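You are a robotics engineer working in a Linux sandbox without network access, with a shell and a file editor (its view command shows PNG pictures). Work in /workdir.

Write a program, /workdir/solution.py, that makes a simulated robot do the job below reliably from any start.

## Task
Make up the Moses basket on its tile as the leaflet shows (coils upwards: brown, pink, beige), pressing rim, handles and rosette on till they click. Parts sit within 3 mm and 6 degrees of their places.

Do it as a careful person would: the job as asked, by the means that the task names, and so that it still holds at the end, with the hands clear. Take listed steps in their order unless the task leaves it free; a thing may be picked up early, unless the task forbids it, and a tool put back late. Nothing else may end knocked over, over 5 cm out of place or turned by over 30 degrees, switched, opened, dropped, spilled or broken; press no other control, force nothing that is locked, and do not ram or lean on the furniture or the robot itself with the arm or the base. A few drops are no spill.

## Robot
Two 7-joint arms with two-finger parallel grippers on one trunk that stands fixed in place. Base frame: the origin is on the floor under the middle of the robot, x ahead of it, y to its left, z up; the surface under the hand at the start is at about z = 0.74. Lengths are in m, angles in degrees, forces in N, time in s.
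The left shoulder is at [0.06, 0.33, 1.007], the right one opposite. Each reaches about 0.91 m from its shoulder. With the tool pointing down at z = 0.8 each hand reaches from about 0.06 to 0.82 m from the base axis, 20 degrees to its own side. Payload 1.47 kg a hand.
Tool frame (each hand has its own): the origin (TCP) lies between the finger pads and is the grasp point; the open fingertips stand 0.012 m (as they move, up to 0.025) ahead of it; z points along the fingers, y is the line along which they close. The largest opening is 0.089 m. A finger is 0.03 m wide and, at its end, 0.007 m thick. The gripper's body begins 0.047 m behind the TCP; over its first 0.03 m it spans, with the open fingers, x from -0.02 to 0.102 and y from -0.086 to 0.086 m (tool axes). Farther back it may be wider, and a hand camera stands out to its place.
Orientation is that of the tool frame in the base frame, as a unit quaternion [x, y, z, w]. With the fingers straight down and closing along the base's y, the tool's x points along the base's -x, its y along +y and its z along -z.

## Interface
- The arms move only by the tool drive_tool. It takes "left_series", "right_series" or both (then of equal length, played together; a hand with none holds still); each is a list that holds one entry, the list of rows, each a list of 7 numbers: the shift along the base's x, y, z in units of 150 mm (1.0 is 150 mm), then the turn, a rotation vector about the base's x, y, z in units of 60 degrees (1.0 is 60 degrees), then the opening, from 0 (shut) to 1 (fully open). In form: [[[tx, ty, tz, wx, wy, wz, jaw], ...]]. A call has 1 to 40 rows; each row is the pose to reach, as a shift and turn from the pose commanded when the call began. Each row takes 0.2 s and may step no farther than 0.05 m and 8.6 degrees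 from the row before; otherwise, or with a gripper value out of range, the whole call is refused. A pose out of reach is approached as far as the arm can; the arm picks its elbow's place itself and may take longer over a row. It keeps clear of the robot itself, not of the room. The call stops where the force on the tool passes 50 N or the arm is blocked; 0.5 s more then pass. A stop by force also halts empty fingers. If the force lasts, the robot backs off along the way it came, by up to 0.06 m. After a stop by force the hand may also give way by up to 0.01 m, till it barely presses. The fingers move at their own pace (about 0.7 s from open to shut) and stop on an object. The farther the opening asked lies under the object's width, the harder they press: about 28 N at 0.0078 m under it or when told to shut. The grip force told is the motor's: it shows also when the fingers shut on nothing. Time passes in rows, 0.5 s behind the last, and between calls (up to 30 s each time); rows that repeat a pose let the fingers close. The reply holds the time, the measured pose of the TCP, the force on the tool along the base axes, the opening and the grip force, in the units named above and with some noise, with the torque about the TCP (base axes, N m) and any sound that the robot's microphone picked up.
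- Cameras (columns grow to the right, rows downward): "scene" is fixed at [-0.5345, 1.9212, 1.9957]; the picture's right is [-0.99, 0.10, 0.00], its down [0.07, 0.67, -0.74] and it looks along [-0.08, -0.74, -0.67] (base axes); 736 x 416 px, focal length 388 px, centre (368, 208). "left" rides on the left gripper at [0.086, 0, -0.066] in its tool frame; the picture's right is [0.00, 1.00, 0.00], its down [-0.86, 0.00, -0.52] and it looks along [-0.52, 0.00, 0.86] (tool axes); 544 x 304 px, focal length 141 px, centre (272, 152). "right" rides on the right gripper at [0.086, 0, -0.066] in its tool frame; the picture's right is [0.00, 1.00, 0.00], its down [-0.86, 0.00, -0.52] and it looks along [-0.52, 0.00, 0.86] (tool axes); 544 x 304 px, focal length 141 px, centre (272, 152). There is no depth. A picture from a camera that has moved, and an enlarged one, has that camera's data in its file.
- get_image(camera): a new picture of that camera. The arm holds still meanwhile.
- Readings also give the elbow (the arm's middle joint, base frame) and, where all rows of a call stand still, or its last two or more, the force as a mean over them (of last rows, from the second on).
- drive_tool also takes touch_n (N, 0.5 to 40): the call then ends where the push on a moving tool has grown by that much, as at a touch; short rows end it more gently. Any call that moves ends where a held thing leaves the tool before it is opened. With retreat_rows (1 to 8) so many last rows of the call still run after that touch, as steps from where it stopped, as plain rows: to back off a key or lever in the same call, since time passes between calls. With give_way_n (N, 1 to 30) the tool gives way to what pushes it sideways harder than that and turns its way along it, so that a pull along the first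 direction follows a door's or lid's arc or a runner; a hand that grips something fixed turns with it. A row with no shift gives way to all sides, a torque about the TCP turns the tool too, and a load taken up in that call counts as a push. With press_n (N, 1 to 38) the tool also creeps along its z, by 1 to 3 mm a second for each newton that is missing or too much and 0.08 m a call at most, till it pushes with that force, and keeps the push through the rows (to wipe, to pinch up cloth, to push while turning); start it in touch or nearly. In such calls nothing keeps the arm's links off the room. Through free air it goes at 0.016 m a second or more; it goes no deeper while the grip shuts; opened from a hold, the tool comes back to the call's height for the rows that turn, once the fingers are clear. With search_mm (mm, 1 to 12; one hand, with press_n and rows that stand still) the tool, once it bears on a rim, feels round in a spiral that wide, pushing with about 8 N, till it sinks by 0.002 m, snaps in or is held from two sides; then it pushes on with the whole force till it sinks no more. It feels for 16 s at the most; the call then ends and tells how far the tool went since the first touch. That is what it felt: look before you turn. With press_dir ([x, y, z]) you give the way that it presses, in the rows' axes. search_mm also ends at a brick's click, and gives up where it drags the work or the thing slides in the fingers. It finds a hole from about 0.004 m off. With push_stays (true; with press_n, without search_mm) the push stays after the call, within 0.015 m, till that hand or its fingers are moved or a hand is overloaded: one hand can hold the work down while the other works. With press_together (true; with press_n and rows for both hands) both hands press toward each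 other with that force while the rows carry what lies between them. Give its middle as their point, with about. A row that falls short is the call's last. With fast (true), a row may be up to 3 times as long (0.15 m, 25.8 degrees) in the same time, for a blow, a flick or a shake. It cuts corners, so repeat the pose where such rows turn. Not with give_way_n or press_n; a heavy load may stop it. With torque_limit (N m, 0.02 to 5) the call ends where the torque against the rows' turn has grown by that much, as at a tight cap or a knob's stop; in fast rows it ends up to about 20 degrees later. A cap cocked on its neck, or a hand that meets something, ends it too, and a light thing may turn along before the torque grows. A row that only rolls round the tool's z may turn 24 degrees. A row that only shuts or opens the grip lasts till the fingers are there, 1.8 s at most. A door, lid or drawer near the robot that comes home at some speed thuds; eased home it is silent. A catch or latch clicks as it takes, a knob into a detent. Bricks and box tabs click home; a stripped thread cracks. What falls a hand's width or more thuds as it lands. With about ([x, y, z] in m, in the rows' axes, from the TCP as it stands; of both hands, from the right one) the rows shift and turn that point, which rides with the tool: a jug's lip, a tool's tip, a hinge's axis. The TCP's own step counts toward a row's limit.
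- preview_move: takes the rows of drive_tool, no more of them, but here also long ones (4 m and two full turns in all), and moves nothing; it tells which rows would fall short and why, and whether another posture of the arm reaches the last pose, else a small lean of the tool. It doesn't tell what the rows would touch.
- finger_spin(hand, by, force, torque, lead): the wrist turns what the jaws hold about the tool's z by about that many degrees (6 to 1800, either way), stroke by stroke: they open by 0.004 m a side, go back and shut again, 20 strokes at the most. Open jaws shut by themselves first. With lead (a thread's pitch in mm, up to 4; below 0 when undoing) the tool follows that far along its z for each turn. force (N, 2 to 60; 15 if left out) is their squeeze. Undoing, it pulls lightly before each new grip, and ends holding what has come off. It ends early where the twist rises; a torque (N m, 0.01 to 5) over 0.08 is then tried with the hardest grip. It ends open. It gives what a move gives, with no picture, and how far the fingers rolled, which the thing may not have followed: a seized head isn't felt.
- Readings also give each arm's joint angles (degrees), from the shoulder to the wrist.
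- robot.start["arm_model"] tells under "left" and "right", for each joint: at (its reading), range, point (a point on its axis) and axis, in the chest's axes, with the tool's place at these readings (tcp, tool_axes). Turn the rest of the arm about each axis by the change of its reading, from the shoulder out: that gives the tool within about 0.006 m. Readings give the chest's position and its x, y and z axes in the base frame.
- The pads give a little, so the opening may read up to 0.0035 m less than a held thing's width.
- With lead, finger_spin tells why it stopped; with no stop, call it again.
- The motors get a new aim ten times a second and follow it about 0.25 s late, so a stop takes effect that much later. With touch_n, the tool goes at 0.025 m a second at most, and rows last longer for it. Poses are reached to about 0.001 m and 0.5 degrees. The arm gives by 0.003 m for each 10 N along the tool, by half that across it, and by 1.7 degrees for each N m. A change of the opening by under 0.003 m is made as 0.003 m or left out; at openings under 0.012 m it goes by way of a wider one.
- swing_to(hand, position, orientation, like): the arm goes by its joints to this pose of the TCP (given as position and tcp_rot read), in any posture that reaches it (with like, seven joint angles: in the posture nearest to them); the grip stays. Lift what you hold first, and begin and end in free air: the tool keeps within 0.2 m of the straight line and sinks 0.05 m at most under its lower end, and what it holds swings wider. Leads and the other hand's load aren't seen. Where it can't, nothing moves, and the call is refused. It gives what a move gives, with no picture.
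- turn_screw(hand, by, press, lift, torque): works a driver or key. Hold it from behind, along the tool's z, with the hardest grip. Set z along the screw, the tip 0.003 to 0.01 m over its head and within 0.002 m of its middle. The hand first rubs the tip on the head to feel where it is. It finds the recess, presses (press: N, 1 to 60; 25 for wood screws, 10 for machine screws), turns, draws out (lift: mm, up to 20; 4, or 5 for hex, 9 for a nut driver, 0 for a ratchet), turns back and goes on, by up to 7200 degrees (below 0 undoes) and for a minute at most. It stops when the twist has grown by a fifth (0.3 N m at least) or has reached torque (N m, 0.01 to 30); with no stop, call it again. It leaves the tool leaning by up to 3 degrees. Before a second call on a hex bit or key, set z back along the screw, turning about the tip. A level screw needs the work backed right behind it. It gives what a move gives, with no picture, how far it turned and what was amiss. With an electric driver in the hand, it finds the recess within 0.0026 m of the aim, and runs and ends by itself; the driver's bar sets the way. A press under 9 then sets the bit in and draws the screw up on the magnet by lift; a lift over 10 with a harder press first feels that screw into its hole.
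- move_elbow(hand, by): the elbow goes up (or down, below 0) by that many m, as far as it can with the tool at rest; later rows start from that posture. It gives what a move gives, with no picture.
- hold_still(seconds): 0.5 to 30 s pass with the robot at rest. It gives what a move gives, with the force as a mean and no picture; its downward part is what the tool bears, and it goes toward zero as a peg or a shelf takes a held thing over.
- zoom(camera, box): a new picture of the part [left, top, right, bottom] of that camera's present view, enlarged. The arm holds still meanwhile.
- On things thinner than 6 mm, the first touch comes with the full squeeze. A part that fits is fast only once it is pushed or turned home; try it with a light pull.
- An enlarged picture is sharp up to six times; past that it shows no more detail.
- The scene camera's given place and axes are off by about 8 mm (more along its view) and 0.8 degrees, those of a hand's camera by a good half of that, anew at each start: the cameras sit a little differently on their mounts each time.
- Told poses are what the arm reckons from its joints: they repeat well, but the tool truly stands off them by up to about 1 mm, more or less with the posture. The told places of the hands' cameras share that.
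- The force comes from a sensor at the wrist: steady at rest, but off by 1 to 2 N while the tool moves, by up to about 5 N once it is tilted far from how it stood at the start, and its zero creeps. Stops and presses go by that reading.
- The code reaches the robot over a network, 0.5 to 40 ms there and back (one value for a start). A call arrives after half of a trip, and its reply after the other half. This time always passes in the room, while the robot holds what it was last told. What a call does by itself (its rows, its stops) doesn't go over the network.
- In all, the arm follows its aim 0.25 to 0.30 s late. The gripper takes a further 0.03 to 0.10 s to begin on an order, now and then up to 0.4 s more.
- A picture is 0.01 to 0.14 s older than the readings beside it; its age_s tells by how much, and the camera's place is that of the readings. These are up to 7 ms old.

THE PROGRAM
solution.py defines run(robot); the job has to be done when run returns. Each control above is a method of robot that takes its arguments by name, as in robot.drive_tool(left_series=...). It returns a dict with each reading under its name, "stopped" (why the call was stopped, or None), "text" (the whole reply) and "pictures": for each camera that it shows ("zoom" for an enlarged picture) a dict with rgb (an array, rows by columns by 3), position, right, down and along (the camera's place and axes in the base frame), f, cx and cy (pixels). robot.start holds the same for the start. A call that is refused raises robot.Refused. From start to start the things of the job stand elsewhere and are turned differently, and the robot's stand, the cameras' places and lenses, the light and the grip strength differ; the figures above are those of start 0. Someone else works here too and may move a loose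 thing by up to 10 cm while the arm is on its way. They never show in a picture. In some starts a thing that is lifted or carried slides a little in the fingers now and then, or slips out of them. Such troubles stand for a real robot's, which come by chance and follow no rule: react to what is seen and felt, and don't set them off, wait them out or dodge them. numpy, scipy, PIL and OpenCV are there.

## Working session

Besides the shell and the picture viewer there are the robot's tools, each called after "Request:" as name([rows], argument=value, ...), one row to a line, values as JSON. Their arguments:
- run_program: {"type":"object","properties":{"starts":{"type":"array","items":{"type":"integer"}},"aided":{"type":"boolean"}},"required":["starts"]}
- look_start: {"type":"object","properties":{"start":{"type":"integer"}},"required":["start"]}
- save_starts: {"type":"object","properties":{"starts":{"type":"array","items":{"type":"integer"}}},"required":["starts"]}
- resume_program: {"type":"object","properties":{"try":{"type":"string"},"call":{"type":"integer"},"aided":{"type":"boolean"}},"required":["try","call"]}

Start 0 reads:
clock: 0.0
left_position: [0.4511, 0.1041, 1.0142]
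left_tcp_rot: [0.0, 1.0, 0.0, 0.0]
left_contact_force: [0.0, 0.0, 0.0]
left_ft_torque: [0.0, 0.0, 0.0]
left_opening: 0.0887
left_grasp_force: 0.0
left_joint angles: [27.5, -5.0, 2.5, 114.6, 0.2, 70.3, -150.1]
left_elbow: [0.0829, 0.316, 1.303]
right_position: [0.5029, -0.3444, 1.024]
right_tcp_rot: [0.0, 1.0, 0.0, 0.0]
right_contact_force: [0.0, 0.0, 0.0]
right_ft_torque: [0.0, 0.0, 0.0]
right_opening: 0.0887
right_grasp_force: 0.0
right_joint angles: [-84.4, -26.7, 69.7, 113.7, 25.5, 77.4, 157.2]
right_elbow: [0.098, -0.21, 1.277]
chest position: [0.0001, -0.0002, 1.007]
chest axes: [[1.0, 0.0, 0.0], [0.0, 1.0, 0.0], [0.0, 0.0, 1.0]]
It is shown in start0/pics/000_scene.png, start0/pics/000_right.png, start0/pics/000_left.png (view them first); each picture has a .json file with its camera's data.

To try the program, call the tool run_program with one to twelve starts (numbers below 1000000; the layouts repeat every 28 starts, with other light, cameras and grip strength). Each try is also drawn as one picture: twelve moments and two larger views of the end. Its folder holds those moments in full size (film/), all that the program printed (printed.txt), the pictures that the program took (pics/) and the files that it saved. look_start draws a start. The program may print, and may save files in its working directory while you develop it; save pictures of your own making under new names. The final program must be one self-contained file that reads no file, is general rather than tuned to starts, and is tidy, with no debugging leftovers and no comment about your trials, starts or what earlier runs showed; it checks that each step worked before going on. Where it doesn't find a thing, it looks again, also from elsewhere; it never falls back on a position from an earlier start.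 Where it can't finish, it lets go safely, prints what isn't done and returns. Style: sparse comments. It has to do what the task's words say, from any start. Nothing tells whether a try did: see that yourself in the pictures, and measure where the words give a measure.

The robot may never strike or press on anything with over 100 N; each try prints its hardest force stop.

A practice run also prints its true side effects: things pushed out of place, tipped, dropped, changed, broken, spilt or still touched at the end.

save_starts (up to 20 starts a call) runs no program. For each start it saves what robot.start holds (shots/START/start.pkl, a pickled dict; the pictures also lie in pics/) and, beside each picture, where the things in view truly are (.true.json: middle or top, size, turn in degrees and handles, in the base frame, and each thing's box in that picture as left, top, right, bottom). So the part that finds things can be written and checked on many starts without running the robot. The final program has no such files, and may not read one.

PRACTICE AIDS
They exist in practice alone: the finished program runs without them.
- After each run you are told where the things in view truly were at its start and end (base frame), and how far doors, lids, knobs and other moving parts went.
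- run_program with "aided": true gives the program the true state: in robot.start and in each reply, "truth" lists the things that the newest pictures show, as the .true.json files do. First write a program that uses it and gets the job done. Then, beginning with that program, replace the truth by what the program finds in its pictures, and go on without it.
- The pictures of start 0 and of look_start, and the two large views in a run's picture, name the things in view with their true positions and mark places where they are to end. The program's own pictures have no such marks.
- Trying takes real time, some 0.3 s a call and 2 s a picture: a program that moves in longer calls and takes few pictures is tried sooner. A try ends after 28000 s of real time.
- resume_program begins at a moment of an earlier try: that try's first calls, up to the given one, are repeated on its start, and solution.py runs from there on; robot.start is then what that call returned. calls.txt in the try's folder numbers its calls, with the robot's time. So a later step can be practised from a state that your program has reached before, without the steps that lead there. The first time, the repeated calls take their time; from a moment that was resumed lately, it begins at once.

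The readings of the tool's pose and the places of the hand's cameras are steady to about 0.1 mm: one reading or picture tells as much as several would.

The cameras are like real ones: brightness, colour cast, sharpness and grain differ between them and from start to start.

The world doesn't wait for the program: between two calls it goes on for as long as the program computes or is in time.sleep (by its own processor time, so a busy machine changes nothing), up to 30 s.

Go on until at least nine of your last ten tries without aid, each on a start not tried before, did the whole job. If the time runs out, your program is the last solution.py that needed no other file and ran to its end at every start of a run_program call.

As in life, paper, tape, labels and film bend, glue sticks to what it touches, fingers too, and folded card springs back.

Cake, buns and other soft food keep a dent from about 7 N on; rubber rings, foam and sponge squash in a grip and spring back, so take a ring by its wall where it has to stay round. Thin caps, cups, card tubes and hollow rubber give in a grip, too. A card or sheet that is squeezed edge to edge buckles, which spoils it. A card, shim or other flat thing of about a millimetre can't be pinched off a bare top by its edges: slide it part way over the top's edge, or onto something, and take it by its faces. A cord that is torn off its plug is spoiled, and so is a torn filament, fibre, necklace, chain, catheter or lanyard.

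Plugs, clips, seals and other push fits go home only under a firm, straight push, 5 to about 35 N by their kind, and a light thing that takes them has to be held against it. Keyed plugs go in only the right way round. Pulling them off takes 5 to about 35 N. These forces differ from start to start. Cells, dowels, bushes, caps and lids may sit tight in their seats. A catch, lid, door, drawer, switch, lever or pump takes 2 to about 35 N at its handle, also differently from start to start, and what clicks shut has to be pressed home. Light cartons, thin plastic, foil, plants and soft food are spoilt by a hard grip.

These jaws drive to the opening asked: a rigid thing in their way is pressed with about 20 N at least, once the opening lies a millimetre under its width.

```bash
cd /workdir; ls -laR . | head -50; for f in start0/pics/*.json; do echo $f; cat $f; echo; done; nproc; python3 -c "import cv2,scipy,numpy,sys;print(cv2.__version__,scipy.__version__,numpy.__version__,sys.version)"
```

```text
.:
total 16
drwxr-xr-x  4 agent agent 4096 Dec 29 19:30 .
drwxr-xr-x 22 root  root  4096 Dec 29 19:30 ..
drwxr-xr-x  2 agent agent 4096 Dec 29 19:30 pics
drwxr-xr-x  3 agent agent 4096 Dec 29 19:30 start0

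./pics:
total 8
drwxr-xr-x 2 agent agent 4096 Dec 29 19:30 .
drwxr-xr-x 4 agent agent 4096 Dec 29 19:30 ..

./start0:
total 12
drwxr-xr-x 3 agent agent 4096 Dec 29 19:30 .
drwxr-xr-x 4 agent agent 4096 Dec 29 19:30 ..
drwxr-xr-x 2 agent agent 4096 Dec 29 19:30 pics

./start0/pics:
total 892
drwxr-xr-x 2 agent agent   4096 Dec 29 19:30 .
drwxr-xr-x 3 agent agent   4096 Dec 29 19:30 ..
-rw-r--r-- 1 agent agent    193 Jan  1  1970 000_left.json
-rw-r--r-- 1 agent agent 210188 Jan  1  1970 000_left.png
-rw-r--r-- 1 agent agent    197 Jan  1  1970 000_right.json
-rw-r--r-- 1 agent agent 210964 Jan  1  1970 000_right.png
-rw-r--r-- 1 agent agent    197 Jan  1  1970 000_scene.json
-rw-r--r-- 1 agent agent 463826 Jan  1  1970 000_scene.png
start0/pics/000_left.json
{"position": [0.3651, 0.1044, 1.0801], "right": [0.0004, 1.0, 0.0002], "down": [0.8556, -0.0003, 0.5176], "along": [0.5176, -0.0, -0.8556], "f": 140.6, "cx": 272.0, "cy": 152.0, "age_s": 0.073}
start0/pics/000_right.json
{"position": [0.417, -0.3437, 1.0903], "right": [-0.0002, 1.0, -0.0004], "down": [0.8558, 0.0004, 0.5172], "along": [0.5172, -0.0003, -0.8558], "f": 140.6, "cx": 272.0, "cy": 152.0, "age_s": 0.079}
start0/pics/000_scene.json
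{"position": [-0.5345, 1.9212, 1.9957], "right": [-0.9946, 0.1037, 0.0], "down": [0.0695, 0.667, -0.7418], "along": [-0.0769, -0.7378, -0.6706], "f": 388.0, "cx": 368.0, "cy": 208.0, "age_s": 0.08}
2
4.12.0 1.16.1 2.3.5 3.13.15 (main, Aug  5 2026, 12:25:43) [GCC 15.3.0]
```

View /workdir/start0/pics/000_scene.png

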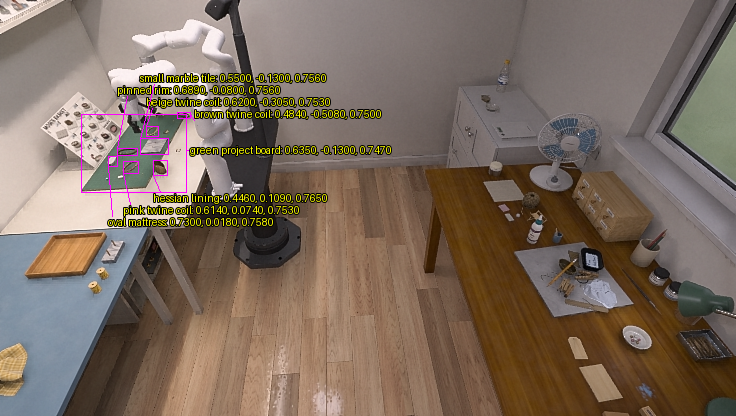

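View /workdir/start0/pics/000_left.png

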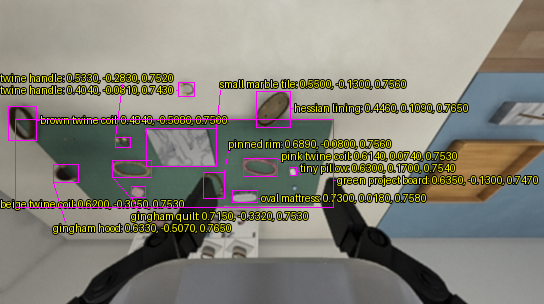

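View /workdir/start0/pics/000_right.png

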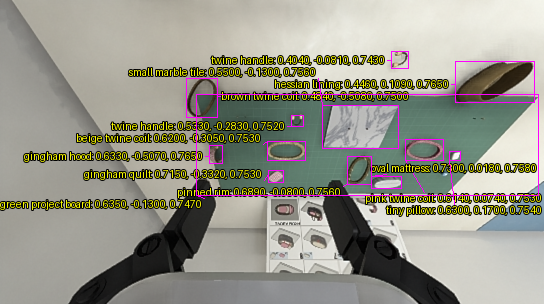

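Request:
save_starts(starts=[0,1,2,3,4,5,6,7,8,9,10,11,12,13,14,15,16,17,18,19])

```text
shots/0: start.pkl, pics/000_scene.true.json, pics/000_right.true.json, pics/000_left.true.json
shots/1: start.pkl, pics/000_scene.true.json, pics/000_right.true.json, pics/000_left.true.json
shots/2: start.pkl, pics/000_scene.true.json, pics/000_right.true.json, pics/000_left.true.json
shots/3: start.pkl, pics/000_scene.true.json, pics/000_right.true.json, pics/000_left.true.json
shots/4: start.pkl, pics/000_scene.true.json, pics/000_right.true.json, pics/000_left.true.json
shots/5: start.pkl, pics/000_scene.true.json, pics/000_right.true.json, pics/000_left.true.json
shots/6: start.pkl, pics/000_scene.true.json, pics/000_right.true.json, pics/000_left.true.json
shots/7: start.pkl, pics/000_scene.true.json, pics/000_right.true.json, pics/000_left.true.json
shots/8: start.pkl, pics/000_scene.true.json, pics/000_right.true.json, pics/000_left.true.json
shots/9: start.pkl, pics/000_scene.true.json, pics/000_right.true.json, pics/000_left.true.json
shots/10: start.pkl, pics/000_scene.true.json, pics/000_right.true.json, pics/000_left.true.json
shots/11: start.pkl, pics/000_scene.true.json, pics/000_right.true.json, pics/000_left.true.json
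shots/12: start.pkl, pics/000_scene.true.json, pics/000_right.true.json, pics/000_left.true.json
shots/13: start.pkl, pics/000_scene.true.json, pics/000_right.true.json, pics/000_left.true.json
shots/14: start.pkl, pics/000_scene.true.json, pics/000_right.true.json, pics/000_left.true.json
shots/15: start.pkl, pics/000_scene.true.json, pics/000_right.true.json, pics/000_left.true.json
shots/16: start.pkl, pics/000_scene.true.json, pics/000_right.true.json, pics/000_left.true.json
shots/17: start.pkl, pics/000_scene.true.json, pics/000_right.true.json, pics/000_left.true.json
shots/18: start.pkl, pics/000_scene.true.json, pics/000_right.true.json, pics/000_left.true.json
shots/19: start.pkl, pics/000_scene.true.json, pics/000_right.true.json, pics/000_left.true.json
```

Request:
save_starts(starts=[20,21,22,23,24,25,26,27])

```text
shots/20: start.pkl, pics/000_scene.true.json, pics/000_right.true.json, pics/000_left.true.json
shots/21: start.pkl, pics/000_scene.true.json, pics/000_right.true.json, pics/000_left.true.json
shots/22: start.pkl, pics/000_scene.true.json, pics/000_right.true.json, pics/000_left.true.json
shots/23: start.pkl, pics/000_scene.true.json, pics/000_right.true.json, pics/000_left.true.json
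shots/24: start.pkl, pics/000_scene.true.json, pics/000_right.true.json, pics/000_left.true.json
shots/25: start.pkl, pics/000_scene.true.json, pics/000_right.true.json, pics/000_left.true.json
shots/26: start.pkl, pics/000_scene.true.json, pics/000_right.true.json, pics/000_left.true.json
shots/27: start.pkl, pics/000_scene.true.json, pics/000_right.true.json, pics/000_left.true.json
```

Request:
look_start(start=1)

```text
clock: 0.0
left_position: [0.3915, 0.5541, 1.0778]
left_tcp_rot: [0.0, 1.0, 0.0, 0.0]
left_contact_force: [0.0, 0.0, 0.0]
left_ft_torque: [0.0, 0.0, 0.0]
left_opening: 0.0888
left_grasp_force: 0.0
left_joint angles: [-32.5, -15.2, -1.3, 114.5, -0.4, 80.7, 146.3]
left_elbow: [0.0369, 0.3172, 1.303]
right_position: [0.4325, -0.2557, 1.0013]
right_tcp_rot: [-0.001, 1.0, -0.001, 0.001]
right_contact_force: [0.0, 0.0, 0.0]
right_ft_torque: [0.0, 0.0, 0.0]
right_opening: 0.0888
right_grasp_force: 0.0
right_joint angles: [86.2, -43.3, -57.9, 127.5, -36.2, 81.2, -136.8]
right_elbow: [0.0929, -0.5131, 1.2391]
chest position: [-0.0002, 0.0, 1.0068]
chest axes: [[1.0, 0.0004, 0.0], [-0.0004, 1.0, 0.0], [0.0, 0.0, 1.0]]
pictures: runs/003_start1/pics/000_scene.png, runs/003_start1/pics/000_right.png, runs/003_start1/pics/000_left.png
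```

```bash
cd /workdir; cat shots/0/pics/000_right.true.json; echo; ls shots/0/pics; python3 -c "
import pickle
s=pickle.load(open('shots/0/start.pkl','rb'))
for k,v in s.items():
    if k=='pictures':
        for c,p in v.items(): print(c,{a:(b.shape if a=='rgb' else b) for a,b in p.items()})
    else: print(k,repr(v))
"
```

```text
{"time_s": 0.0, "things": [{"name": "hessian lining", "centre": [0.446, 0.109, 0.765], "size": [0.095, 0.051, 0.039], "yaw": -47.0, "tilt": 8, "foot_top_z": [0.738, 0.791], "box": [455, 61, 534, 102]}, {"name": "brown twine coil", "centre": [0.484, -0.508, 0.75], "size": [0.098, 0.054, 0.009], "yaw": 140.0, "tilt": 12, "foot_top_z": [0.739, 0.76], "box": [186, 78, 217, 117]}, {"name": "pink twine coil", "centre": [0.614, 0.074, 0.753], "size": [0.1, 0.055, 0.009], "yaw": 75.0, "tilt": 0, "foot_top_z": [0.749, 0.758], "box": [405, 139, 443, 160]}, {"name": "beige twine coil", "centre": [0.62, -0.305, 0.753], "size": [0.103, 0.057, 0.009], "yaw": -90.0, "tilt": 0, "foot_top_z": [0.749, 0.758], "box": [267, 141, 305, 160]}, {"name": "oval mattress", "centre": [0.73, 0.018, 0.758], "size": [0.08, 0.036, 0.019], "yaw": 96.0, "tilt": 0, "foot_top_z": [0.749, 0.768], "box": [371, 176, 401, 188]}, {"name": "tiny pillow", "centre": [0.63, 0.17, 0.754], "size": [0.016, 0.025, 0.01], "yaw": -70.0, "tilt": 0, "foot_top_z": [0.749, 0.759], "box": [449, 151, 460, 160]}, {"name": "gingham quilt", "centre": [0.715, -0.332, 0.753], "size": [0.046, 0.033, 0.009], "yaw": 136.0, "tilt": 0, "foot_top_z": [0.749, 0.758], "box": [268, 170, 283, 182]}, {"name": "gingham hood", "centre": [0.633, -0.507, 0.765], "size": [0.029, 0.055, 0.032], "yaw": 90.0, "tilt": 4, "foot_top_z": [0.748, 0.782], "box": [209, 145, 222, 163]}, {"name": "pinned rim", "centre": [0.689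, -0.08, 0.756], "size": [0.106, 0.059, 0.014], "yaw": -179.0, "tilt": 0, "foot_top_z": [0.749, 0.763], "box": [347, 156, 371, 184]}, {"name": "twine handle", "centre": [0.404, -0.081, 0.743], "size": [0.028, 0.008, 0.028], "yaw": -174.0, "tilt": 97, "foot_top_z": [0.737, 0.749], "box": [391, 51, 408, 68]}, {"name": "twine handle", "centre": [0.533, -0.283, 0.752], "size": [0.028, 0.008, 0.028], "yaw": 96.0, "tilt": 97, "foot_top_z": [0.746, 0.758], "box": [291, 115, 303, 126]}, {"name": "small marble tile", "centre": [0.55, -0.13, 0.756], "size": [0.15, 0.11, 0.015], "yaw": -90.0, "tilt": 0, "foot_top_z": [0.749, 0.764], "box": [322, 105, 398, 148]}, {"name": "green project board", "centre": [0.635, -0.13, 0.747], "size": [0.78, 0.32, 0.014], "yaw": -90.0, "tilt": 0, "foot_top_z": [0.74, 0.754], "box": [196, 94, 538, 195]}]}
000_left.json
000_left.png
000_left.true.json
000_right.json
000_right.png
000_right.true.json
000_scene.json
000_scene.png
000_scene.true.json
stopped None
text 'clock: 0.0\nleft_position: [0.4511, 0.1041, 1.0142]\nleft_tcp_rot: [0.0, 1.0, 0.0, 0.0]\nleft_contact_force: [0.0, 0.0, 0.0]\nleft_ft_torque: [0.0, 0.0, 0.0]\nleft_opening: 0.0887\nleft_grasp_force: 0.0\nleft_joint angles: [27.5, -5.0, 2.5, 114.6, 0.2, 70.3, -150.1]\nleft_elbow: [0.0829, 0.316, 1.303]\nright_position: [0.5029, -0.3444, 1.024]\nright_tcp_rot: [0.0, 1.0, 0.0, 0.0]\nright_contact_force: [0.0, 0.0, 0.0]\nright_ft_torque: [0.0, 0.0, 0.0]\nright_opening: 0.0887\nright_grasp_force: 0.0\nright_joint angles: [-84.4, -26.7, 69.7, 113.7, 25.5, 77.4, 157.2]\nright_elbow: [0.098, -0.21, 1.277]\nchest position: [0.0001, -0.0002, 1.007]\nchest axes: [[1.0, 0.0, 0.0], [0.0, 1.0, 0.0], [0.0, 0.0, 1.0]]'
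clock 0.0
left_position [0.4511, 0.1041, 1.0142]
left_tcp_rot [0.0, 1.0, 0.0, 0.0]
left_contact_force [0.0, 0.0, 0.0]
left_ft_torque [0.0, 0.0, 0.0]
left_opening 0.0887
left_grasp_force 0.0
left_joint angles [27.5, -5.0, 2.5, 114.6, 0.2, 70.3, -150.1]
left_elbow [0.0829, 0.316, 1.303]
right_position [0.5029, -0.3444, 1.024]
right_tcp_rot [0.0, 1.0, 0.0, 0.0]
right_contact_force [0.0, 0.0, 0.0]
right_ft_torque [0.0, 0.0, 0.0]
right_opening 0.0887
right_grasp_force 0.0
right_joint angles [-84.4, -26.7, 69.7, 113.7, 25.5, 77.4, 157.2]
right_elbow [0.098, -0.21, 1.277]
chest position [0.0001, -0.0002, 1.007]
chest axes [[1.0, 0.0, 0.0], [0.0, 1.0, 0.0], [0.0, 0.0, 1.0]]
scene {'position': array([-0.5345,  1.9212,  1.9957]), 'right': array([-0.9946,  0.1037,  0.    ]), 'down': array([ 0.0695,  0.667 , -0.7418]), 'along': array([-0.0769, -0.7378, -0.6706]), 'f': 388.0, 'cx': 368.0, 'cy': 208.0, 'age_s': 0.08, 'rgb': (416, 736, 3)}
right {'position': array([ 0.417 , -0.3437,  1.0903]), 'right': array([-2.e-04,  1.e+00, -4.e-04]), 'down': array([8.558e-01, 4.000e-04, 5.172e-01]), 'along': array([ 5.172e-01, -3.000e-04, -8.558e-01]), 'f': 140.6, 'cx': 272.0, 'cy': 152.0, 'age_s': 0.079, 'rgb': (304, 544, 3)}
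left {'position': array([0.3651, 0.1044, 1.0801]), 'right': array([4.e-04, 1.e+00, 2.e-04]), 'down': array([ 8.556e-01, -3.000e-04,  5.176e-01]), 'along': array([ 0.5176, -0.    , -0.8556]), 'f': 140.6, 'cx': 272.0, 'cy': 152.0, 'age_s': 0.073, 'rgb': (304, 544, 3)}
arm_model {'left': {'at': [27.47, -4.96, 2.46, 114.63, 0.22, 70.3, -150.15], 'range': [[-175.0, 175.0], [-116.0, 118.0], [-175.0, 175.0], [-3.0, 181.0], [-175.0, 175.0], [-95.0, 178.0], [-175.0, 175.0]], 'point': [[0.06, 0.33, 0.0], [0.06, 0.33, 0.0], [0.0375, 0.3417, 0.2919], [0.0829, 0.3156, 0.2964], [0.3851, 0.1418, 0.2541], [0.3851, 0.1418, 0.2541], [0.451, 0.104, 0.1571]], 'axis': [[0.0, 0.0, -1.0], [0.4612, 0.8873, 0.0], [0.0767, -0.0399, -0.9963], [0.4988, 0.8667, 0.0037], [-0.8167, 0.4686, 0.3367], [0.4977, 0.8674, 0.0001], [-0.0005, 0.0001, 1.0]], 'slides': [False, False, False, False, False, False, False], 'tcp': [0.4511, 0.104, 0.0073], 'tool_axes': [[-1.0, -0.0001, -0.0005], [-0.0001, 1.0, -0.0001], [0.0005, -0.0001, -1.0]]}, 'right': {'at': [-84.38, -26.68, 69.73, 113.75, 25.54, 77.43, 157.2], 'range': [[-175.0, 175.0], [-116.0, 118.0], [-175.0, 175.0], [-3.0, 181.0], [-175.0, 175.0], [-95.0, 178.0], [-175.0, 175.0]], 'point': [[0.06, -0.33, 0.0], [0.06, -0.33, 0.0], [0.0471, -0.1991, 0.2618], [0.0977, -0.2104, 0.27], [0.4329, -0.3149, 0.2637], [0.4329, -0.3149, 0.2637], [0.503, -0.3443, 0.1667]], 'axis': [[0.0, 0.0, 1.0], [0.9952, 0.0979, 0.0], [-0.044, 0.4469, 0.8935], [0.2627, 0.8681, -0.4213], [0.9, -0.3778, -0.2174], [0.387, 0.9221, -0.0004], [0.0, -0.0004, -1.0]], 'slides': [False, False, False, False, False, False, False], 'tcp': [0.503, -0.3444, 0.0169], 'tool_axes': [[-1.0, -0.0005, 0.0], [-0.0005, 1.0, -0.0004], [0.0, -0.0004, -1.0]]}}
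```

View /workdir/runs/003_start1/pics/000_right.png

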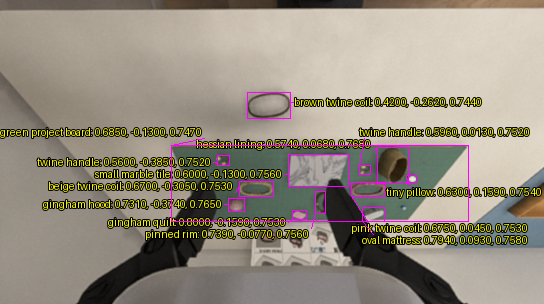

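```bash
cd /workdir; cat > truth.py <<'E'
import json,glob
def truth(s):
    d={}
    for c in ('scene','left','right'):
        for t in json.load(open(f'shots/{s}/pics/000_{c}.true.json'))['things']:
            k=t['name']
            if k=='twine handle':
                k+=' %.3f %.3f'%tuple(t['centre'][:2])
            d[k]=t
    return d
if __name__=='__main__':
    import collections,pickle
    by=collections.defaultdict(list)
    for s in range(28):
        for k,t in truth(s).items(): by[t['name']].append((s,t))
    for n,l in by.items():
        print(n,len(l))
        for s,t in l: print('  ',s,t['centre'],t['size'] if s==l[0][0] or t['size']!=l[0][1]['size'] else '',t['yaw'],t['tilt'],t['foot_top_z'],{k:v for k,v in t.items() if k not in('name','centre','size','yaw','tilt','foot_top_z','box')} or '')
E
python3 truth.py
```

```text
hessian lining 28
   0 [0.446, 0.109, 0.765] [0.095, 0.051, 0.039] -47.0 8 [0.738, 0.791] 
   1 [0.574, 0.068, 0.768]  14.0 0 [0.749, 0.788] 
   2 [0.468, 0.182, 0.767]  83.0 20 [0.738, 0.796] 
   3 [0.45, 0.221, 0.765]  -114.0 10 [0.738, 0.791] 
   4 [0.506, 0.196, 0.766]  34.0 9 [0.738, 0.793] 
   5 [0.466, 0.212, 0.759]  75.0 0 [0.74, 0.779] 
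   6 [0.504, 0.338, 0.766]  -8.0 8 [0.739, 0.792] 
   7 [0.534, 0.272, 0.769]  -74.0 1 [0.749, 0.79] 
   8 [0.593, 0.168, 0.768]  -7.0 0 [0.749, 0.788] 
   9 [0.485, 0.045, 0.768]  -13.0 0 [0.749, 0.788] 
   10 [0.452, 0.178, 0.764]  103.0 11 [0.739, 0.79] 
   11 [0.495, -0.041, 0.765]  14.0 7 [0.739, 0.791] 
   12 [0.546, 0.224, 0.768]  -152.0 0 [0.749, 0.788] 
   13 [0.599, 0.284, 0.768]  -177.0 0 [0.749, 0.788] 
   14 [0.496, 0.116, 0.768]  119.0 0 [0.749, 0.788] 
   15 [0.475, 0.102, 0.759]  152.0 0 [0.74, 0.779] 
   16 [0.537, 0.184, 0.768]  99.0 0 [0.749, 0.788] 
   17 [0.52, 0.118, 0.768]  144.0 0 [0.749, 0.788] 
   18 [0.455, 0.277, 0.765]  124.0 10 [0.738, 0.793] 
   19 [0.466, 0.233, 0.767]  -100.0 17 [0.738, 0.795] 
   20 [0.436, 0.005, 0.764]  -180.0 6 [0.74, 0.789] 
   21 [0.471, 0.215, 0.768]  -20.0 11 [0.739, 0.798] 
   22 [0.381, 0.031, 0.759]  61.0 0 [0.74, 0.779] 
   23 [0.487, 0.089, 0.768]  97.0 0 [0.749, 0.788] 
   24 [0.495, 0.079, 0.768]  75.0 0 [0.749, 0.788] 
   25 [0.549, 0.241, 0.768]  -97.0 0 [0.749, 0.788] 
   26 [0.344, -0.003, 0.759]  -84.0 0 [0.74, 0.779] 
   27 [0.484, 0.117, 0.768]  -35.0 0 [0.749, 0.788] 
brown twine coil 28
   0 [0.484, -0.508, 0.75] [0.098, 0.054, 0.009] 140.0 12 [0.739, 0.76] 
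   1 [0.42, -0.262, 0.744]  97.0 0 [0.74, 0.749] 
   2 [0.347, -0.369, 0.744]  64.0 0 [0.74, 0.749] 
   3 [0.495, -0.238, 0.753]  19.0 0 [0.749, 0.758] 
   4 [0.542, -0.211, 0.753]  -15.0 0 [0.749, 0.758] 
   5 [0.488, -0.31, 0.749]  14.0 6 [0.739, 0.76] 
   6 [0.496, -0.188, 0.75]  -162.0 7 [0.739, 0.761] 
   7 [0.462, -0.227, 0.751]  180.0 8 [0.74, 0.763] 
   8 [0.496, -0.392, 0.75]  134.0 7 [0.738, 0.761] 
   9 [0.313, -0.252, 0.744]  -59.0 0 [0.74, 0.749] 
   10 [0.465, -0.19, 0.752]  46.0 10 [0.738, 0.766] 
   11 [0.497, -0.496, 0.75]  -172.0 7 [0.74, 0.761] 
   12 [0.501, -0.138, 0.75]  117.0 9 [0.738, 0.761] 
   13 [0.552, -0.222, 0.753]  42.0 0 [0.749, 0.758] 
   14 [0.546, -0.248, 0.753]  -91.0 0 [0.749, 0.758] 
   15 [0.488, -0.335, 0.749]  12.0 6 [0.739, 0.759] 
   16 [0.447, -0.293, 0.75]  -176.0 7 [0.74, 0.76] 
   17 [0.451, -0.331, 0.75]  -169.0 7 [0.739, 0.761] 
   18 [0.571, -0.272, 0.753]  -70.0 0 [0.749, 0.758] 
   19 [0.381, -0.138, 0.744]  -69.0 0 [0.74, 0.749] 
   20 [0.455, -0.319, 0.751]  -24.0 8 [0.739, 0.762] 
   21 [0.499, -0.157, 0.753]  13.0 0 [0.749, 0.758] 
   22 [0.435, -0.187, 0.744]  -98.0 0 [0.74, 0.749] 
   23 [0.45, -0.285, 0.75]  161.0 7 [0.739, 0.761] 
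   24 [0.465, -0.402, 0.751]  -72.0 13 [0.738, 0.765] 
   25 [0.48, -0.396, 0.753]  78.0 0 [0.749, 0.758] 
   26 [0.491, -0.426, 0.753]  100.0 0 [0.749, 0.758] 
   27 [0.361, -0.314, 0.744]  -109.0 0 [0.74, 0.749] 
pink twine coil 28
   0 [0.614, 0.074, 0.753] [0.1, 0.055, 0.009] 75.0 0 [0.749, 0.758] 
   1 [0.675, 0.045, 0.753]  -90.0 0 [0.749, 0.758] 
   2 [0.625, -0.005, 0.753]  -90.0 0 [0.749, 0.758] 
   3 [0.671, 0.073, 0.753]  2.0 0 [0.749, 0.758] 
   4 [0.664, 0.115, 0.753]  151.0 0 [0.749, 0.758] 
   5 [0.643, 0.128, 0.753]  -100.0 0 [0.749, 0.758] 
   6 [0.756, 0.243, 0.753]  -45.0 0 [0.749, 0.758] 
   7 [0.625, 0.195, 0.753]  -90.0 0 [0.749, 0.758] 
   8 [0.675, -0.005, 0.753]  -90.0 0 [0.749, 0.758] 
   9 [0.682, 0.089, 0.753]  14.0 0 [0.749, 0.758] 
   10 [0.603, 0.13, 0.753]  -146.0 0 [0.749, 0.758] 
   11 [0.675, -0.005, 0.753]  -90.0 0 [0.749, 0.758] 
   12 [0.675, 0.195, 0.753]  -90.0 0 [0.749, 0.758] 
   13 [0.675, 0.095, 0.753]  -90.0 0 [0.749, 0.758] 
   14 [0.625, 0.145, 0.753]  -90.0 0 [0.749, 0.758] 
   15 [0.641, -0.023, 0.753]  -106.0 0 [0.749, 0.758] 
   16 [0.649, 0.169, 0.753]  16.0 0 [0.749, 0.758] 
   17 [0.625, 0.145, 0.753]  -90.0 0 [0.749, 0.758] 
   18 [0.598, 0.275, 0.753]  -106.0 0 [0.749, 0.758] 
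   19 [0.625, 0.045, 0.753]  -90.0 0 [0.749, 0.758] 
   20 [0.625, 0.045, 0.753]  -90.0 0 [0.749, 0.758] 
   21 [0.653, 0.168, 0.753]  -91.0 0 [0.749, 0.758] 
   22 [0.625, 0.156, 0.753]  114.0 0 [0.749, 0.758] 
   23 [0.624, 0.059, 0.753]  -6.0 0 [0.749, 0.758] 
   24 [0.625, 0.045, 0.753]  -90.0 0 [0.749, 0.758] 
   25 [0.581, 0.079, 0.753]  -80.0 0 [0.749, 0.758] 
   26 [0.598, 0.036, 0.753]  129.0 0 [0.749, 0.758] 
   27 [0.636, 0.121, 0.753]  105.0 0 [0.749, 0.758] 
beige twine coil 28
   0 [0.62, -0.305, 0.753] [0.103, 0.057, 0.009] -90.0 0 [0.749, 0.758] 
   1 [0.67, -0.305, 0.753]  -90.0 0 [0.749, 0.758] 
   2 [0.577, -0.404, 0.753]  140.0 0 [0.749, 0.758] 
   3 [0.62, -0.205, 0.753]  -90.0 0 [0.749, 0.758] 
   4 [0.658, -0.183, 0.753]  76.0 0 [0.749, 0.758] 
   5 [0.619, -0.218, 0.753]  -155.0 0 [0.749, 0.758] 
   6 [0.674, -0.133, 0.753]  77.0 0 [0.749, 0.758] 
   7 [0.678, -0.204, 0.753]  70.0 0 [0.749, 0.758] 
   8 [0.67, -0.355, 0.753]  -90.0 0 [0.749, 0.758] 
   9 [0.63, -0.286, 0.753]  99.0 0 [0.749, 0.758] 
   10 [0.62, -0.205, 0.753]  -90.0 0 [0.749, 0.758] 
   11 [0.67, -0.355, 0.753]  -90.0 0 [0.749, 0.758] 
   12 [0.727, -0.059, 0.753]  -180.0 0 [0.749, 0.758] 
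   13 [0.67, -0.255, 0.753]  -90.0 0 [0.749, 0.758] 
   14 [0.62, -0.205, 0.753]  -90.0 0 [0.749, 0.758] 
   15 [0.713, -0.385, 0.753]  -7.0 0 [0.749, 0.758] 
   16 [0.589, -0.151, 0.753]  -1.0 0 [0.749, 0.758] 
   17 [0.62, -0.205, 0.753]  -90.0 0 [0.749, 0.758] 
   18 [0.62, -0.105, 0.753]  -90.0 0 [0.749, 0.758] 
   19 [0.576, -0.288, 0.753]  -15.0 0 [0.749, 0.758] 
   20 [0.62, -0.305, 0.753]  -90.0 0 [0.749, 0.758] 
   21 [0.716, -0.217, 0.753]  -139.0 0 [0.749, 0.758] 
   22 [0.628, -0.241, 0.753]  179.0 0 [0.749, 0.758] 
   23 [0.622, -0.32, 0.753]  -111.0 0 [0.749, 0.758] 
   24 [0.631, -0.313, 0.753]  -75.0 0 [0.749, 0.758] 
   25 [0.721, -0.259, 0.753]  -11.0 0 [0.749, 0.758] 
   26 [0.62, -0.305, 0.753]  -90.0 0 [0.749, 0.758] 
   27 [0.659, -0.19, 0.753]  153.0 0 [0.749, 0.758] 
oval mattress 28
   0 [0.73, 0.018, 0.758] [0.08, 0.036, 0.019] 96.0 0 [0.749, 0.768] 
   1 [0.794, 0.093, 0.758]  127.0 0 [0.749, 0.768] 
   2 [0.746, -0.217, 0.758]  79.0 0 [0.749, 0.768] 
   3 [0.755, -0.049, 0.758]  -88.0 0 [0.749, 0.768] 
   4 [0.793, 0.158, 0.758]  75.0 0 [0.749, 0.768] 
   5 [0.782, 0.129, 0.758]  -93.0 0 [0.749, 0.768] 
   6 [0.611, 0.209, 0.758]  89.0 0 [0.749, 0.768] 
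   7 [0.72, 0.185, 0.758]  141.0 0 [0.749, 0.768] 
   8 [0.81, -0.016, 0.758]  -84.0 0 [0.749, 0.768] 
   9 [0.736, -0.018, 0.758]  -149.0 0 [0.749, 0.768] 
   10 [0.719, 0.13, 0.758]  17.0 0 [0.749, 0.768] 
   11 [0.76, -0.03, 0.758]  -22.0 0 [0.749, 0.768] 
   12 [0.781, 0.202, 0.758]  99.0 0 [0.749, 0.768] 
   13 [0.758, 0.027, 0.758]  -138.0 0 [0.749, 0.768] 
   14 [0.708, 0.162, 0.758]  95.0 0 [0.749, 0.768] 
   15 [0.713, 0.013, 0.758]  -89.0 0 [0.749, 0.768] 
   16 [0.739, 0.141, 0.758]  93.0 0 [0.749, 0.768] 
   17 [0.724, 0.092, 0.758]  -127.0 0 [0.749, 0.768] 
   18 [0.686, 0.188, 0.758]  72.0 0 [0.749, 0.768] 
   19 [0.748, 0.023, 0.758]  132.0 0 [0.749, 0.768] 
   20 [0.703, 0.074, 0.758]  94.0 0 [0.749, 0.768] 
   21 [0.717, 0.067, 0.758]  -167.0 0 [0.749, 0.768] 
   22 [0.729, 0.176, 0.758]  -56.0 0 [0.749, 0.768] 
   23 [0.725, 0.017, 0.758]  94.0 0 [0.749, 0.768] 
   24 [0.717, 0.012, 0.758]  133.0 0 [0.749, 0.768] 
   25 [0.742, -0.001, 0.758]  167.0 0 [0.749, 0.768] 
   26 [0.744, -0.067, 0.758]  66.0 0 [0.749, 0.768] 
   27 [0.719, 0.092, 0.758]  97.0 0 [0.749, 0.768] 
tiny pillow 25
   0 [0.63, 0.17, 0.754] [0.016, 0.025, 0.01] -70.0 0 [0.749, 0.759] 
   1 [0.63, 0.159, 0.754]  149.0 0 [0.749, 0.759] 
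   2 [0.7, 0.125, 0.754]  -124.0 0 [0.749, 0.759] 
   3 [0.604, 0.224, 0.754]  -135.0 0 [0.749, 0.759] 
   4 [0.711, 0.298, 0.754]  -6.0 0 [0.749, 0.759] 
   6 [0.663, 0.369, 0.754]  160.0 0 [0.749, 0.759] 
   7 [0.664, 0.299, 0.754]  -134.0 0 [0.749, 0.759] 
   8 [0.691, 0.068, 0.754]  105.0 0 [0.749, 0.759] 
   9 [0.638, 0.176, 0.754]  -55.0 0 [0.749, 0.759] 
   10 [0.752, 0.272, 0.754]  133.0 0 [0.749, 0.759] 
   12 [0.716, 0.285, 0.754]  151.0 0 [0.749, 0.759] 
   14 [0.772, 0.253, 0.754]  -47.0 0 [0.749, 0.759] 
   15 [0.782, 0.135, 0.754]  -23.0 0 [0.749, 0.759] 
   16 [0.653, 0.259, 0.754]  -177.0 0 [0.749, 0.759] 
   17 [0.668, 0.334, 0.754]  -179.0 0 [0.749, 0.759] 
   18 [0.671, 0.427, 0.754]  -53.0 0 [0.749, 0.759] 
   19 [0.734, 0.184, 0.754]  -154.0 0 [0.749, 0.759] 
   20 [0.719, 0.176, 0.754]  -131.0 0 [0.749, 0.759] 
   21 [0.73, 0.295, 0.754]  -139.0 0 [0.749, 0.759] 
   22 [0.719, 0.297, 0.754]  -3.0 0 [0.749, 0.759] 
   23 [0.724, 0.19, 0.754]  -115.0 0 [0.749, 0.759] 
   24 [0.778, 0.1, 0.754]  13.0 0 [0.749, 0.759] 
   25 [0.676, 0.205, 0.754]  -159.0 0 [0.749, 0.759] 
   26 [0.735, 0.165, 0.754]  79.0 0 [0.749, 0.759] 
   27 [0.58, 0.228, 0.754]  112.0 0 [0.749, 0.759] 
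gingham quilt 28
   0 [0.715, -0.332, 0.753] [0.046, 0.033, 0.009] 136.0 0 [0.749, 0.758] 
   1 [0.8, -0.159, 0.753]  61.0 0 [0.749, 0.758] 
   2 [0.738, -0.118, 0.753]  102.0 0 [0.749, 0.758] 
   3 [0.721, -0.139, 0.753]  -175.0 0 [0.749, 0.758] 
   4 [0.76, -0.195, 0.753]  -90.0 0 [0.749, 0.758] 
   5 [0.816, -0.169, 0.753]  -95.0 0 [0.749, 0.758] 
   6 [0.765, -0.179, 0.753]  56.0 0 [0.749, 0.758] 
   7 [0.757, -0.063, 0.753]  -156.0 0 [0.749, 0.758] 
   8 [0.743, -0.129, 0.753]  103.0 0 [0.749, 0.758] 
   9 [0.74, -0.174, 0.753]  140.0 0 [0.749, 0.758] 
   10 [0.751, -0.197, 0.753]  8.0 0 [0.749, 0.758] 
   11 [0.774, -0.301, 0.753]  -13.0 0 [0.749, 0.758] 
   12 [0.64, -0.184, 0.753]  -117.0 0 [0.749, 0.758] 
   13 [0.709, -0.143, 0.753]  -28.0 0 [0.749, 0.758] 
   14 [0.689, -0.182, 0.753]  20.0 0 [0.749, 0.758] 
   15 [0.813, -0.334, 0.753]  -81.0 0 [0.749, 0.758] 
   16 [0.715, -0.254, 0.753]  119.0 0 [0.749, 0.758] 
   17 [0.726, -0.236, 0.753]  -5.0 0 [0.749, 0.758] 
   18 [0.765, -0.126, 0.753]  81.0 0 [0.749, 0.758] 
   19 [0.674, -0.319, 0.753]  -61.0 0 [0.749, 0.758] 
   20 [0.752, -0.037, 0.753]  86.0 0 [0.749, 0.758] 
   21 [0.758, -0.019, 0.753]  68.0 0 [0.749, 0.758] 
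   22 [0.694, -0.122, 0.753]  -95.0 0 [0.749, 0.758] 
   23 [0.656, -0.224, 0.753]  27.0 0 [0.749, 0.758] 
   24 [0.75, -0.303, 0.753]  -27.0 0 [0.749, 0.758] 
   25 [0.748, -0.127, 0.753]  124.0 0 [0.749, 0.758] 
   26 [0.716, -0.267, 0.753]  -163.0 0 [0.749, 0.758] 
   27 [0.758, -0.086, 0.753]  130.0 0 [0.749, 0.758] 
gingham hood 28
   0 [0.633, -0.507, 0.765] [0.029, 0.055, 0.032] 90.0 4 [0.748, 0.782] 
   1 [0.731, -0.374, 0.765]  -15.0 4 [0.748, 0.782] 
   2 [0.751, -0.427, 0.765]  -52.0 4 [0.748, 0.782] 
   3 [0.675, -0.328, 0.765]  -116.0 4 [0.748, 0.782] 
   4 [0.651, -0.397, 0.765]  85.0 4 [0.748, 0.782] 
   5 [0.742, -0.384, 0.765]  -153.0 4 [0.748, 0.782] 
   6 [0.715, -0.349, 0.765]  168.0 4 [0.748, 0.782] 
   7 [0.576, -0.284, 0.765]  -25.0 4 [0.748, 0.782] 
   8 [0.798, -0.412, 0.765]  -85.0 4 [0.748, 0.782] 
   9 [0.626, -0.47, 0.765]  145.0 4 [0.748, 0.782] 
   10 [0.707, -0.306, 0.765]  63.0 4 [0.748, 0.782] 
   11 [0.682, -0.557, 0.765]  48.0 4 [0.748, 0.782] 
   12 [0.762, -0.287, 0.765]  -122.0 4 [0.748, 0.782] 
   13 [0.629, -0.355, 0.765]  -104.0 4 [0.748, 0.782] 
   14 [0.7, -0.337, 0.765]  8.0 4 [0.748, 0.782] 
   15 [0.661, -0.526, 0.765]  179.0 4 [0.748, 0.782] 
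   16 [0.632, -0.34, 0.765]  -50.0 4 [0.748, 0.782] 
   17 [0.707, -0.352, 0.765]  -61.0 4 [0.748, 0.782] 
   18 [0.691, -0.172, 0.765]  -97.0 4 [0.748, 0.782] 
   19 [0.607, -0.492, 0.765]  132.0 4 [0.748, 0.782] 
   20 [0.755, -0.362, 0.765]  -158.0 4 [0.748, 0.782] 
   21 [0.656, -0.347, 0.765]  -63.0 4 [0.748, 0.782] 
   22 [0.594, -0.391, 0.765]  147.0 4 [0.748, 0.782] 
   23 [0.584, -0.452, 0.765]  -177.0 4 [0.748, 0.782] 
   24 [0.579, -0.427, 0.765]  86.0 4 [0.748, 0.782] 
   25 [0.709, -0.374, 0.765]  20.0 4 [0.748, 0.782] 
   26 [0.681, -0.468, 0.765]  120.0 4 [0.748, 0.782] 
   27 [0.63, -0.291, 0.765]  -131.0 4 [0.748, 0.782] 
pinned rim 28
   0 [0.689, -0.08, 0.756] [0.106, 0.059, 0.014] -179.0 0 [0.749, 0.763] 
   1 [0.739, -0.077, 0.756]  -164.0 0 [0.749, 0.763] 
   2 [0.67, -0.18, 0.756]  -90.0 0 [0.749, 0.763] 
   3 [0.67, -0.03, 0.756]  -90.0 0 [0.749, 0.763] 
   4 [0.777, -0.092, 0.756]  -113.0 0 [0.749, 0.763] 
   5 [0.738, -0.131, 0.756]  75.0 0 [0.749, 0.763] 
   6 [0.754, 0.031, 0.756]  -94.0 0 [0.749, 0.763] 
   7 [0.701, 0.071, 0.756]  45.0 0 [0.749, 0.763] 
   8 [0.779, -0.252, 0.756]  -138.0 0 [0.749, 0.763] 
   9 [0.67, -0.13, 0.756]  -90.0 0 [0.749, 0.763] 
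   10 [0.704, -0.01, 0.756]  -36.0 0 [0.749, 0.763] 
   11 [0.77, -0.202, 0.756]  -110.0 0 [0.749, 0.763] 
   12 [0.757, 0.068, 0.756]  158.0 0 [0.749, 0.763] 
   13 [0.797, -0.147, 0.756]  -82.0 0 [0.749, 0.763] 
   14 [0.715, -0.001, 0.756]  10.0 0 [0.749, 0.763] 
   15 [0.755, -0.227, 0.756]  -119.0 0 [0.749, 0.763] 
   16 [0.694, 0.0, 0.756]  -125.0 0 [0.749, 0.763] 
   17 [0.67, -0.03, 0.756]  -90.0 0 [0.749, 0.763] 
   18 [0.719, 0.075, 0.756]  -22.0 0 [0.749, 0.763] 
   19 [0.754, -0.177, 0.756]  -88.0 0 [0.749, 0.763] 
   20 [0.7, -0.175, 0.756]  -78.0 0 [0.749, 0.763] 
   21 [0.67, -0.03, 0.756]  -90.0 0 [0.749, 0.763] 
   22 [0.717, -0.012, 0.756]  -177.0 0 [0.749, 0.763] 
   23 [0.709, -0.115, 0.756]  -151.0 0 [0.749, 0.763] 
   24 [0.702, -0.162, 0.756]  100.0 0 [0.749, 0.763] 
   25 [0.67, -0.13, 0.756]  -90.0 0 [0.749, 0.763] 
   26 [0.691, -0.16, 0.756]  172.0 0 [0.749, 0.763] 
   27 [0.67, -0.03, 0.756]  -90.0 0 [0.749, 0.763] 
twine handle 55
   0 [0.404, -0.081, 0.743] [0.028, 0.008, 0.028] -174.0 97 [0.737, 0.749] 
   0 [0.533, -0.283, 0.752] [0.028, 0.008, 0.028] 96.0 97 [0.746, 0.758] 
   1 [0.596, 0.013, 0.752]  -173.0 97 [0.746, 0.758] 
   1 [0.56, -0.385, 0.752]  -147.0 97 [0.746, 0.758] 
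   2 [0.543, -0.007, 0.752]  72.0 97 [0.746, 0.758] 
   2 [0.43, -0.16, 0.743]  114.0 97 [0.737, 0.749] 
   3 [0.415, -0.007, 0.743]  108.0 97 [0.737, 0.749] 
   3 [0.556, -0.328, 0.752]  100.0 97 [0.746, 0.758] 
   4 [0.619, 0.359, 0.752]  -149.0 100 [0.745, 0.758] 
   4 [0.567, -0.146, 0.752]  25.0 97 [0.746, 0.758] 
   5 [0.476, -0.094, 0.743]  -121.0 97 [0.737, 0.749] 
   6 [0.605, 0.291, 0.752]  104.0 97 [0.746, 0.758] 
   6 [0.577, -0.182, 0.752]  124.0 97 [0.746, 0.758] 
   7 [0.364, 0.119, 0.743]  25.0 97 [0.737, 0.749] 
   7 [0.47, -0.31, 0.749]  177.0 89 [0.738, 0.759] 
   8 [0.395, 0.005, 0.743]  132.0 97 [0.737, 0.749] 
   8 [0.454, -0.125, 0.743]  7.0 97 [0.737, 0.749] 
   9 [0.457, -0.054, 0.743]  146.0 97 [0.737, 0.749] 
   9 [0.526, -0.264, 0.752]  41.0 97 [0.746, 0.758] 
   10 [0.495, 0.083, 0.752]  -178.0 97 [0.746, 0.758] 
   10 [0.515, -0.276, 0.752]  17.0 97 [0.746, 0.758] 
   11 [0.54, 0.096, 0.752]  -7.0 97 [0.746, 0.758] 
   11 [0.594, -0.289, 0.752]  -158.0 97 [0.746, 0.758] 
   12 [0.525, 0.019, 0.751]  89.0 55 [0.739, 0.763] 
   12 [0.539, -0.337, 0.752]  -178.0 97 [0.746, 0.758] 
   13 [0.41, -0.079, 0.743]  -142.0 97 [0.737, 0.749] 
   13 [0.526, -0.327, 0.75]  -6.0 84 [0.738, 0.761] 
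   14 [0.47, 0.196, 0.749]  -69.0 126 [0.735, 0.762] 
   14 [0.537, -0.346, 0.752]  108.0 97 [0.746, 0.758] 
   15 [0.566, -0.02, 0.752]  -147.0 97 [0.746, 0.758] 
   15 [0.546, -0.396, 0.752]  147.0 97 [0.746, 0.758] 
   16 [0.473, 0.268, 0.749]  -83.0 130 [0.736, 0.763] 
   16 [0.385, -0.088, 0.743]  -35.0 97 [0.737, 0.749] 
   17 [0.386, 0.013, 0.743]  -36.0 97 [0.737, 0.749] 
   17 [0.527, -0.129, 0.752]  140.0 97 [0.746, 0.758] 
   18 [0.519, 0.193, 0.752]  -143.0 97 [0.746, 0.758] 
   18 [0.367, -0.125, 0.743]  -53.0 97 [0.737, 0.749] 
   19 [0.316, -0.031, 0.743]  -31.0 97 [0.737, 0.749] 
   19 [0.314, -0.402, 0.743]  -27.0 97 [0.737, 0.749] 
   20 [0.55, 0.185, 0.752]  -68.0 97 [0.746, 0.758] 
   20 [0.421, -0.142, 0.743]  6.0 97 [0.737, 0.749] 
   21 [0.399, -0.008, 0.743]  -48.0 97 [0.737, 0.749] 
   21 [0.517, -0.285, 0.752]  48.0 97 [0.746, 0.758] 
   22 [0.358, 0.167, 0.743]  138.0 97 [0.737, 0.749] 
   22 [0.496, -0.306, 0.752]  -124.0 97 [0.746, 0.758] 
   23 [0.457, 0.176, 0.743]  -81.0 97 [0.737, 0.749] 
   23 [0.357, -0.281, 0.743]  -13.0 97 [0.737, 0.749] 
   24 [0.527, 0.256, 0.752]  163.0 99 [0.746, 0.758] 
   24 [0.478, -0.491, 0.751]  161.0 76 [0.738, 0.765] 
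   25 [0.476, 0.106, 0.75]  -4.0 84 [0.738, 0.761] 
   25 [0.455, -0.163, 0.743]  -42.0 97 [0.737, 0.749] 
   26 [0.497, 0.155, 0.752]  111.0 97 [0.746, 0.758] 
   26 [0.396, -0.232, 0.743]  122.0 97 [0.737, 0.749] 
   27 [0.412, 0.216, 0.743]  145.0 97 [0.737, 0.749] 
   27 [0.335, -0.122, 0.743]  11.0 97 [0.737, 0.749] 
small marble tile 28
   0 [0.55, -0.13, 0.756] [0.15, 0.11, 0.015] -90.0 0 [0.749, 0.764] 
   1 [0.6, -0.13, 0.756]  -90.0 0 [0.749, 0.764] 
   2 [0.55, -0.18, 0.756]  -90.0 0 [0.749, 0.764] 
   3 [0.55, -0.03, 0.756]  -90.0 0 [0.749, 0.764] 
   4 [0.6, -0.03, 0.756]  -90.0 0 [0.749, 0.764] 
   5 [0.6, -0.08, 0.756]  -90.0 0 [0.749, 0.764] 
   6 [0.6, 0.02, 0.756]  -90.0 0 [0.749, 0.764] 
   7 [0.55, 0.02, 0.756]  -90.0 0 [0.749, 0.764] 
   8 [0.6, -0.18, 0.756]  -90.0 0 [0.749, 0.764] 
   9 [0.55, -0.13, 0.756]  -90.0 0 [0.749, 0.764] 
   10 [0.55, -0.03, 0.756]  -90.0 0 [0.749, 0.764] 
   11 [0.6, -0.18, 0.756]  -90.0 0 [0.749, 0.764] 
   12 [0.6, 0.02, 0.756]  -90.0 0 [0.749, 0.764] 
   13 [0.6, -0.08, 0.756]  -90.0 0 [0.749, 0.764] 
   14 [0.55, -0.03, 0.756]  -90.0 0 [0.749, 0.764] 
   15 [0.6, -0.18, 0.756]  -90.0 0 [0.749, 0.764] 
   16 [0.55, -0.03, 0.756]  -90.0 0 [0.749, 0.764] 
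   17 [0.55, -0.03, 0.756]  -90.0 0 [0.749, 0.764] 
   18 [0.55, 0.07, 0.756]  -90.0 0 [0.749, 0.764] 
   19 [0.55, -0.13, 0.756]  -90.0 0 [0.749, 0.764] 
   20 [0.55, -0.13, 0.756]  -90.0 0 [0.749, 0.764] 
   21 [0.55, -0.03, 0.756]  -90.0 0 [0.749, 0.764] 
   22 [0.55, -0.03, 0.756]  -90.0 0 [0.749, 0.764] 
   23 [0.55, -0.13, 0.756]  -90.0 0 [0.749, 0.764] 
   24 [0.55, -0.13, 0.756]  -90.0 0 [0.749, 0.764] 
   25 [0.55, -0.13, 0.756]  -90.0 0 [0.749, 0.764] 
   26 [0.55, -0.13, 0.756]  -90.0 0 [0.749, 0.764] 
   27 [0.55, -0.03, 0.756]  -90.0 0 [0.749, 0.764] 
green project board 24
   0 [0.635, -0.13, 0.747] [0.78, 0.32, 0.014] -90.0 0 [0.74, 0.754] 
   1 [0.685, -0.13, 0.747]  -90.0 0 [0.74, 0.754] 
   2 [0.635, -0.18, 0.747]  -90.0 0 [0.74, 0.754] 
   4 [0.685, -0.03, 0.747]  -90.0 0 [0.74, 0.754] 
   6 [0.685, 0.02, 0.747]  -90.0 0 [0.74, 0.754] 
   7 [0.635, 0.02, 0.747]  -90.0 0 [0.74, 0.754] 
   8 [0.685, -0.18, 0.747]  -90.0 0 [0.74, 0.754] 
   9 [0.635, -0.13, 0.747]  -90.0 0 [0.74, 0.754] 
   10 [0.635, -0.03, 0.747]  -90.0 0 [0.74, 0.754] 
   12 [0.685, 0.02, 0.747]  -90.0 0 [0.74, 0.754] 
   14 [0.635, -0.03, 0.747]  -90.0 0 [0.74, 0.754] 
   15 [0.685, -0.18, 0.747]  -90.0 0 [0.74, 0.754] 
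   16 [0.635, -0.03, 0.747]  -90.0 0 [0.74, 0.754] 
   17 [0.635, -0.03, 0.747]  -90.0 0 [0.74, 0.754] 
   18 [0.635, 0.07, 0.747]  -90.0 0 [0.74, 0.754] 
   19 [0.635, -0.13, 0.747]  -90.0 0 [0.74, 0.754] 
   20 [0.635, -0.13, 0.747]  -90.0 0 [0.74, 0.754] 
   21 [0.635, -0.03, 0.747]  -90.0 0 [0.74, 0.754] 
   22 [0.635, -0.03, 0.747]  -90.0 0 [0.74, 0.754] 
   23 [0.635, -0.13, 0.747]  -90.0 0 [0.74, 0.754] 
   24 [0.635, -0.13, 0.747]  -90.0 0 [0.74, 0.754] 
   25 [0.635, -0.13, 0.747]  -90.0 0 [0.74, 0.754] 
   26 [0.635, -0.13, 0.747]  -90.0 0 [0.74, 0.754] 
   27 [0.635, -0.03, 0.747]  -90.0 0 [0.74, 0.754] 
ribbon rosette 3
   9 [0.627, 0.217, 0.755] [0.012, 0.012, 0.012] 21.0 0 [0.749, 0.76] 
   15 [0.686, 0.196, 0.755]  -31.0 0 [0.749, 0.76] 
   20 [0.628, 0.213, 0.755]  -23.0 0 [0.749, 0.76] 
```

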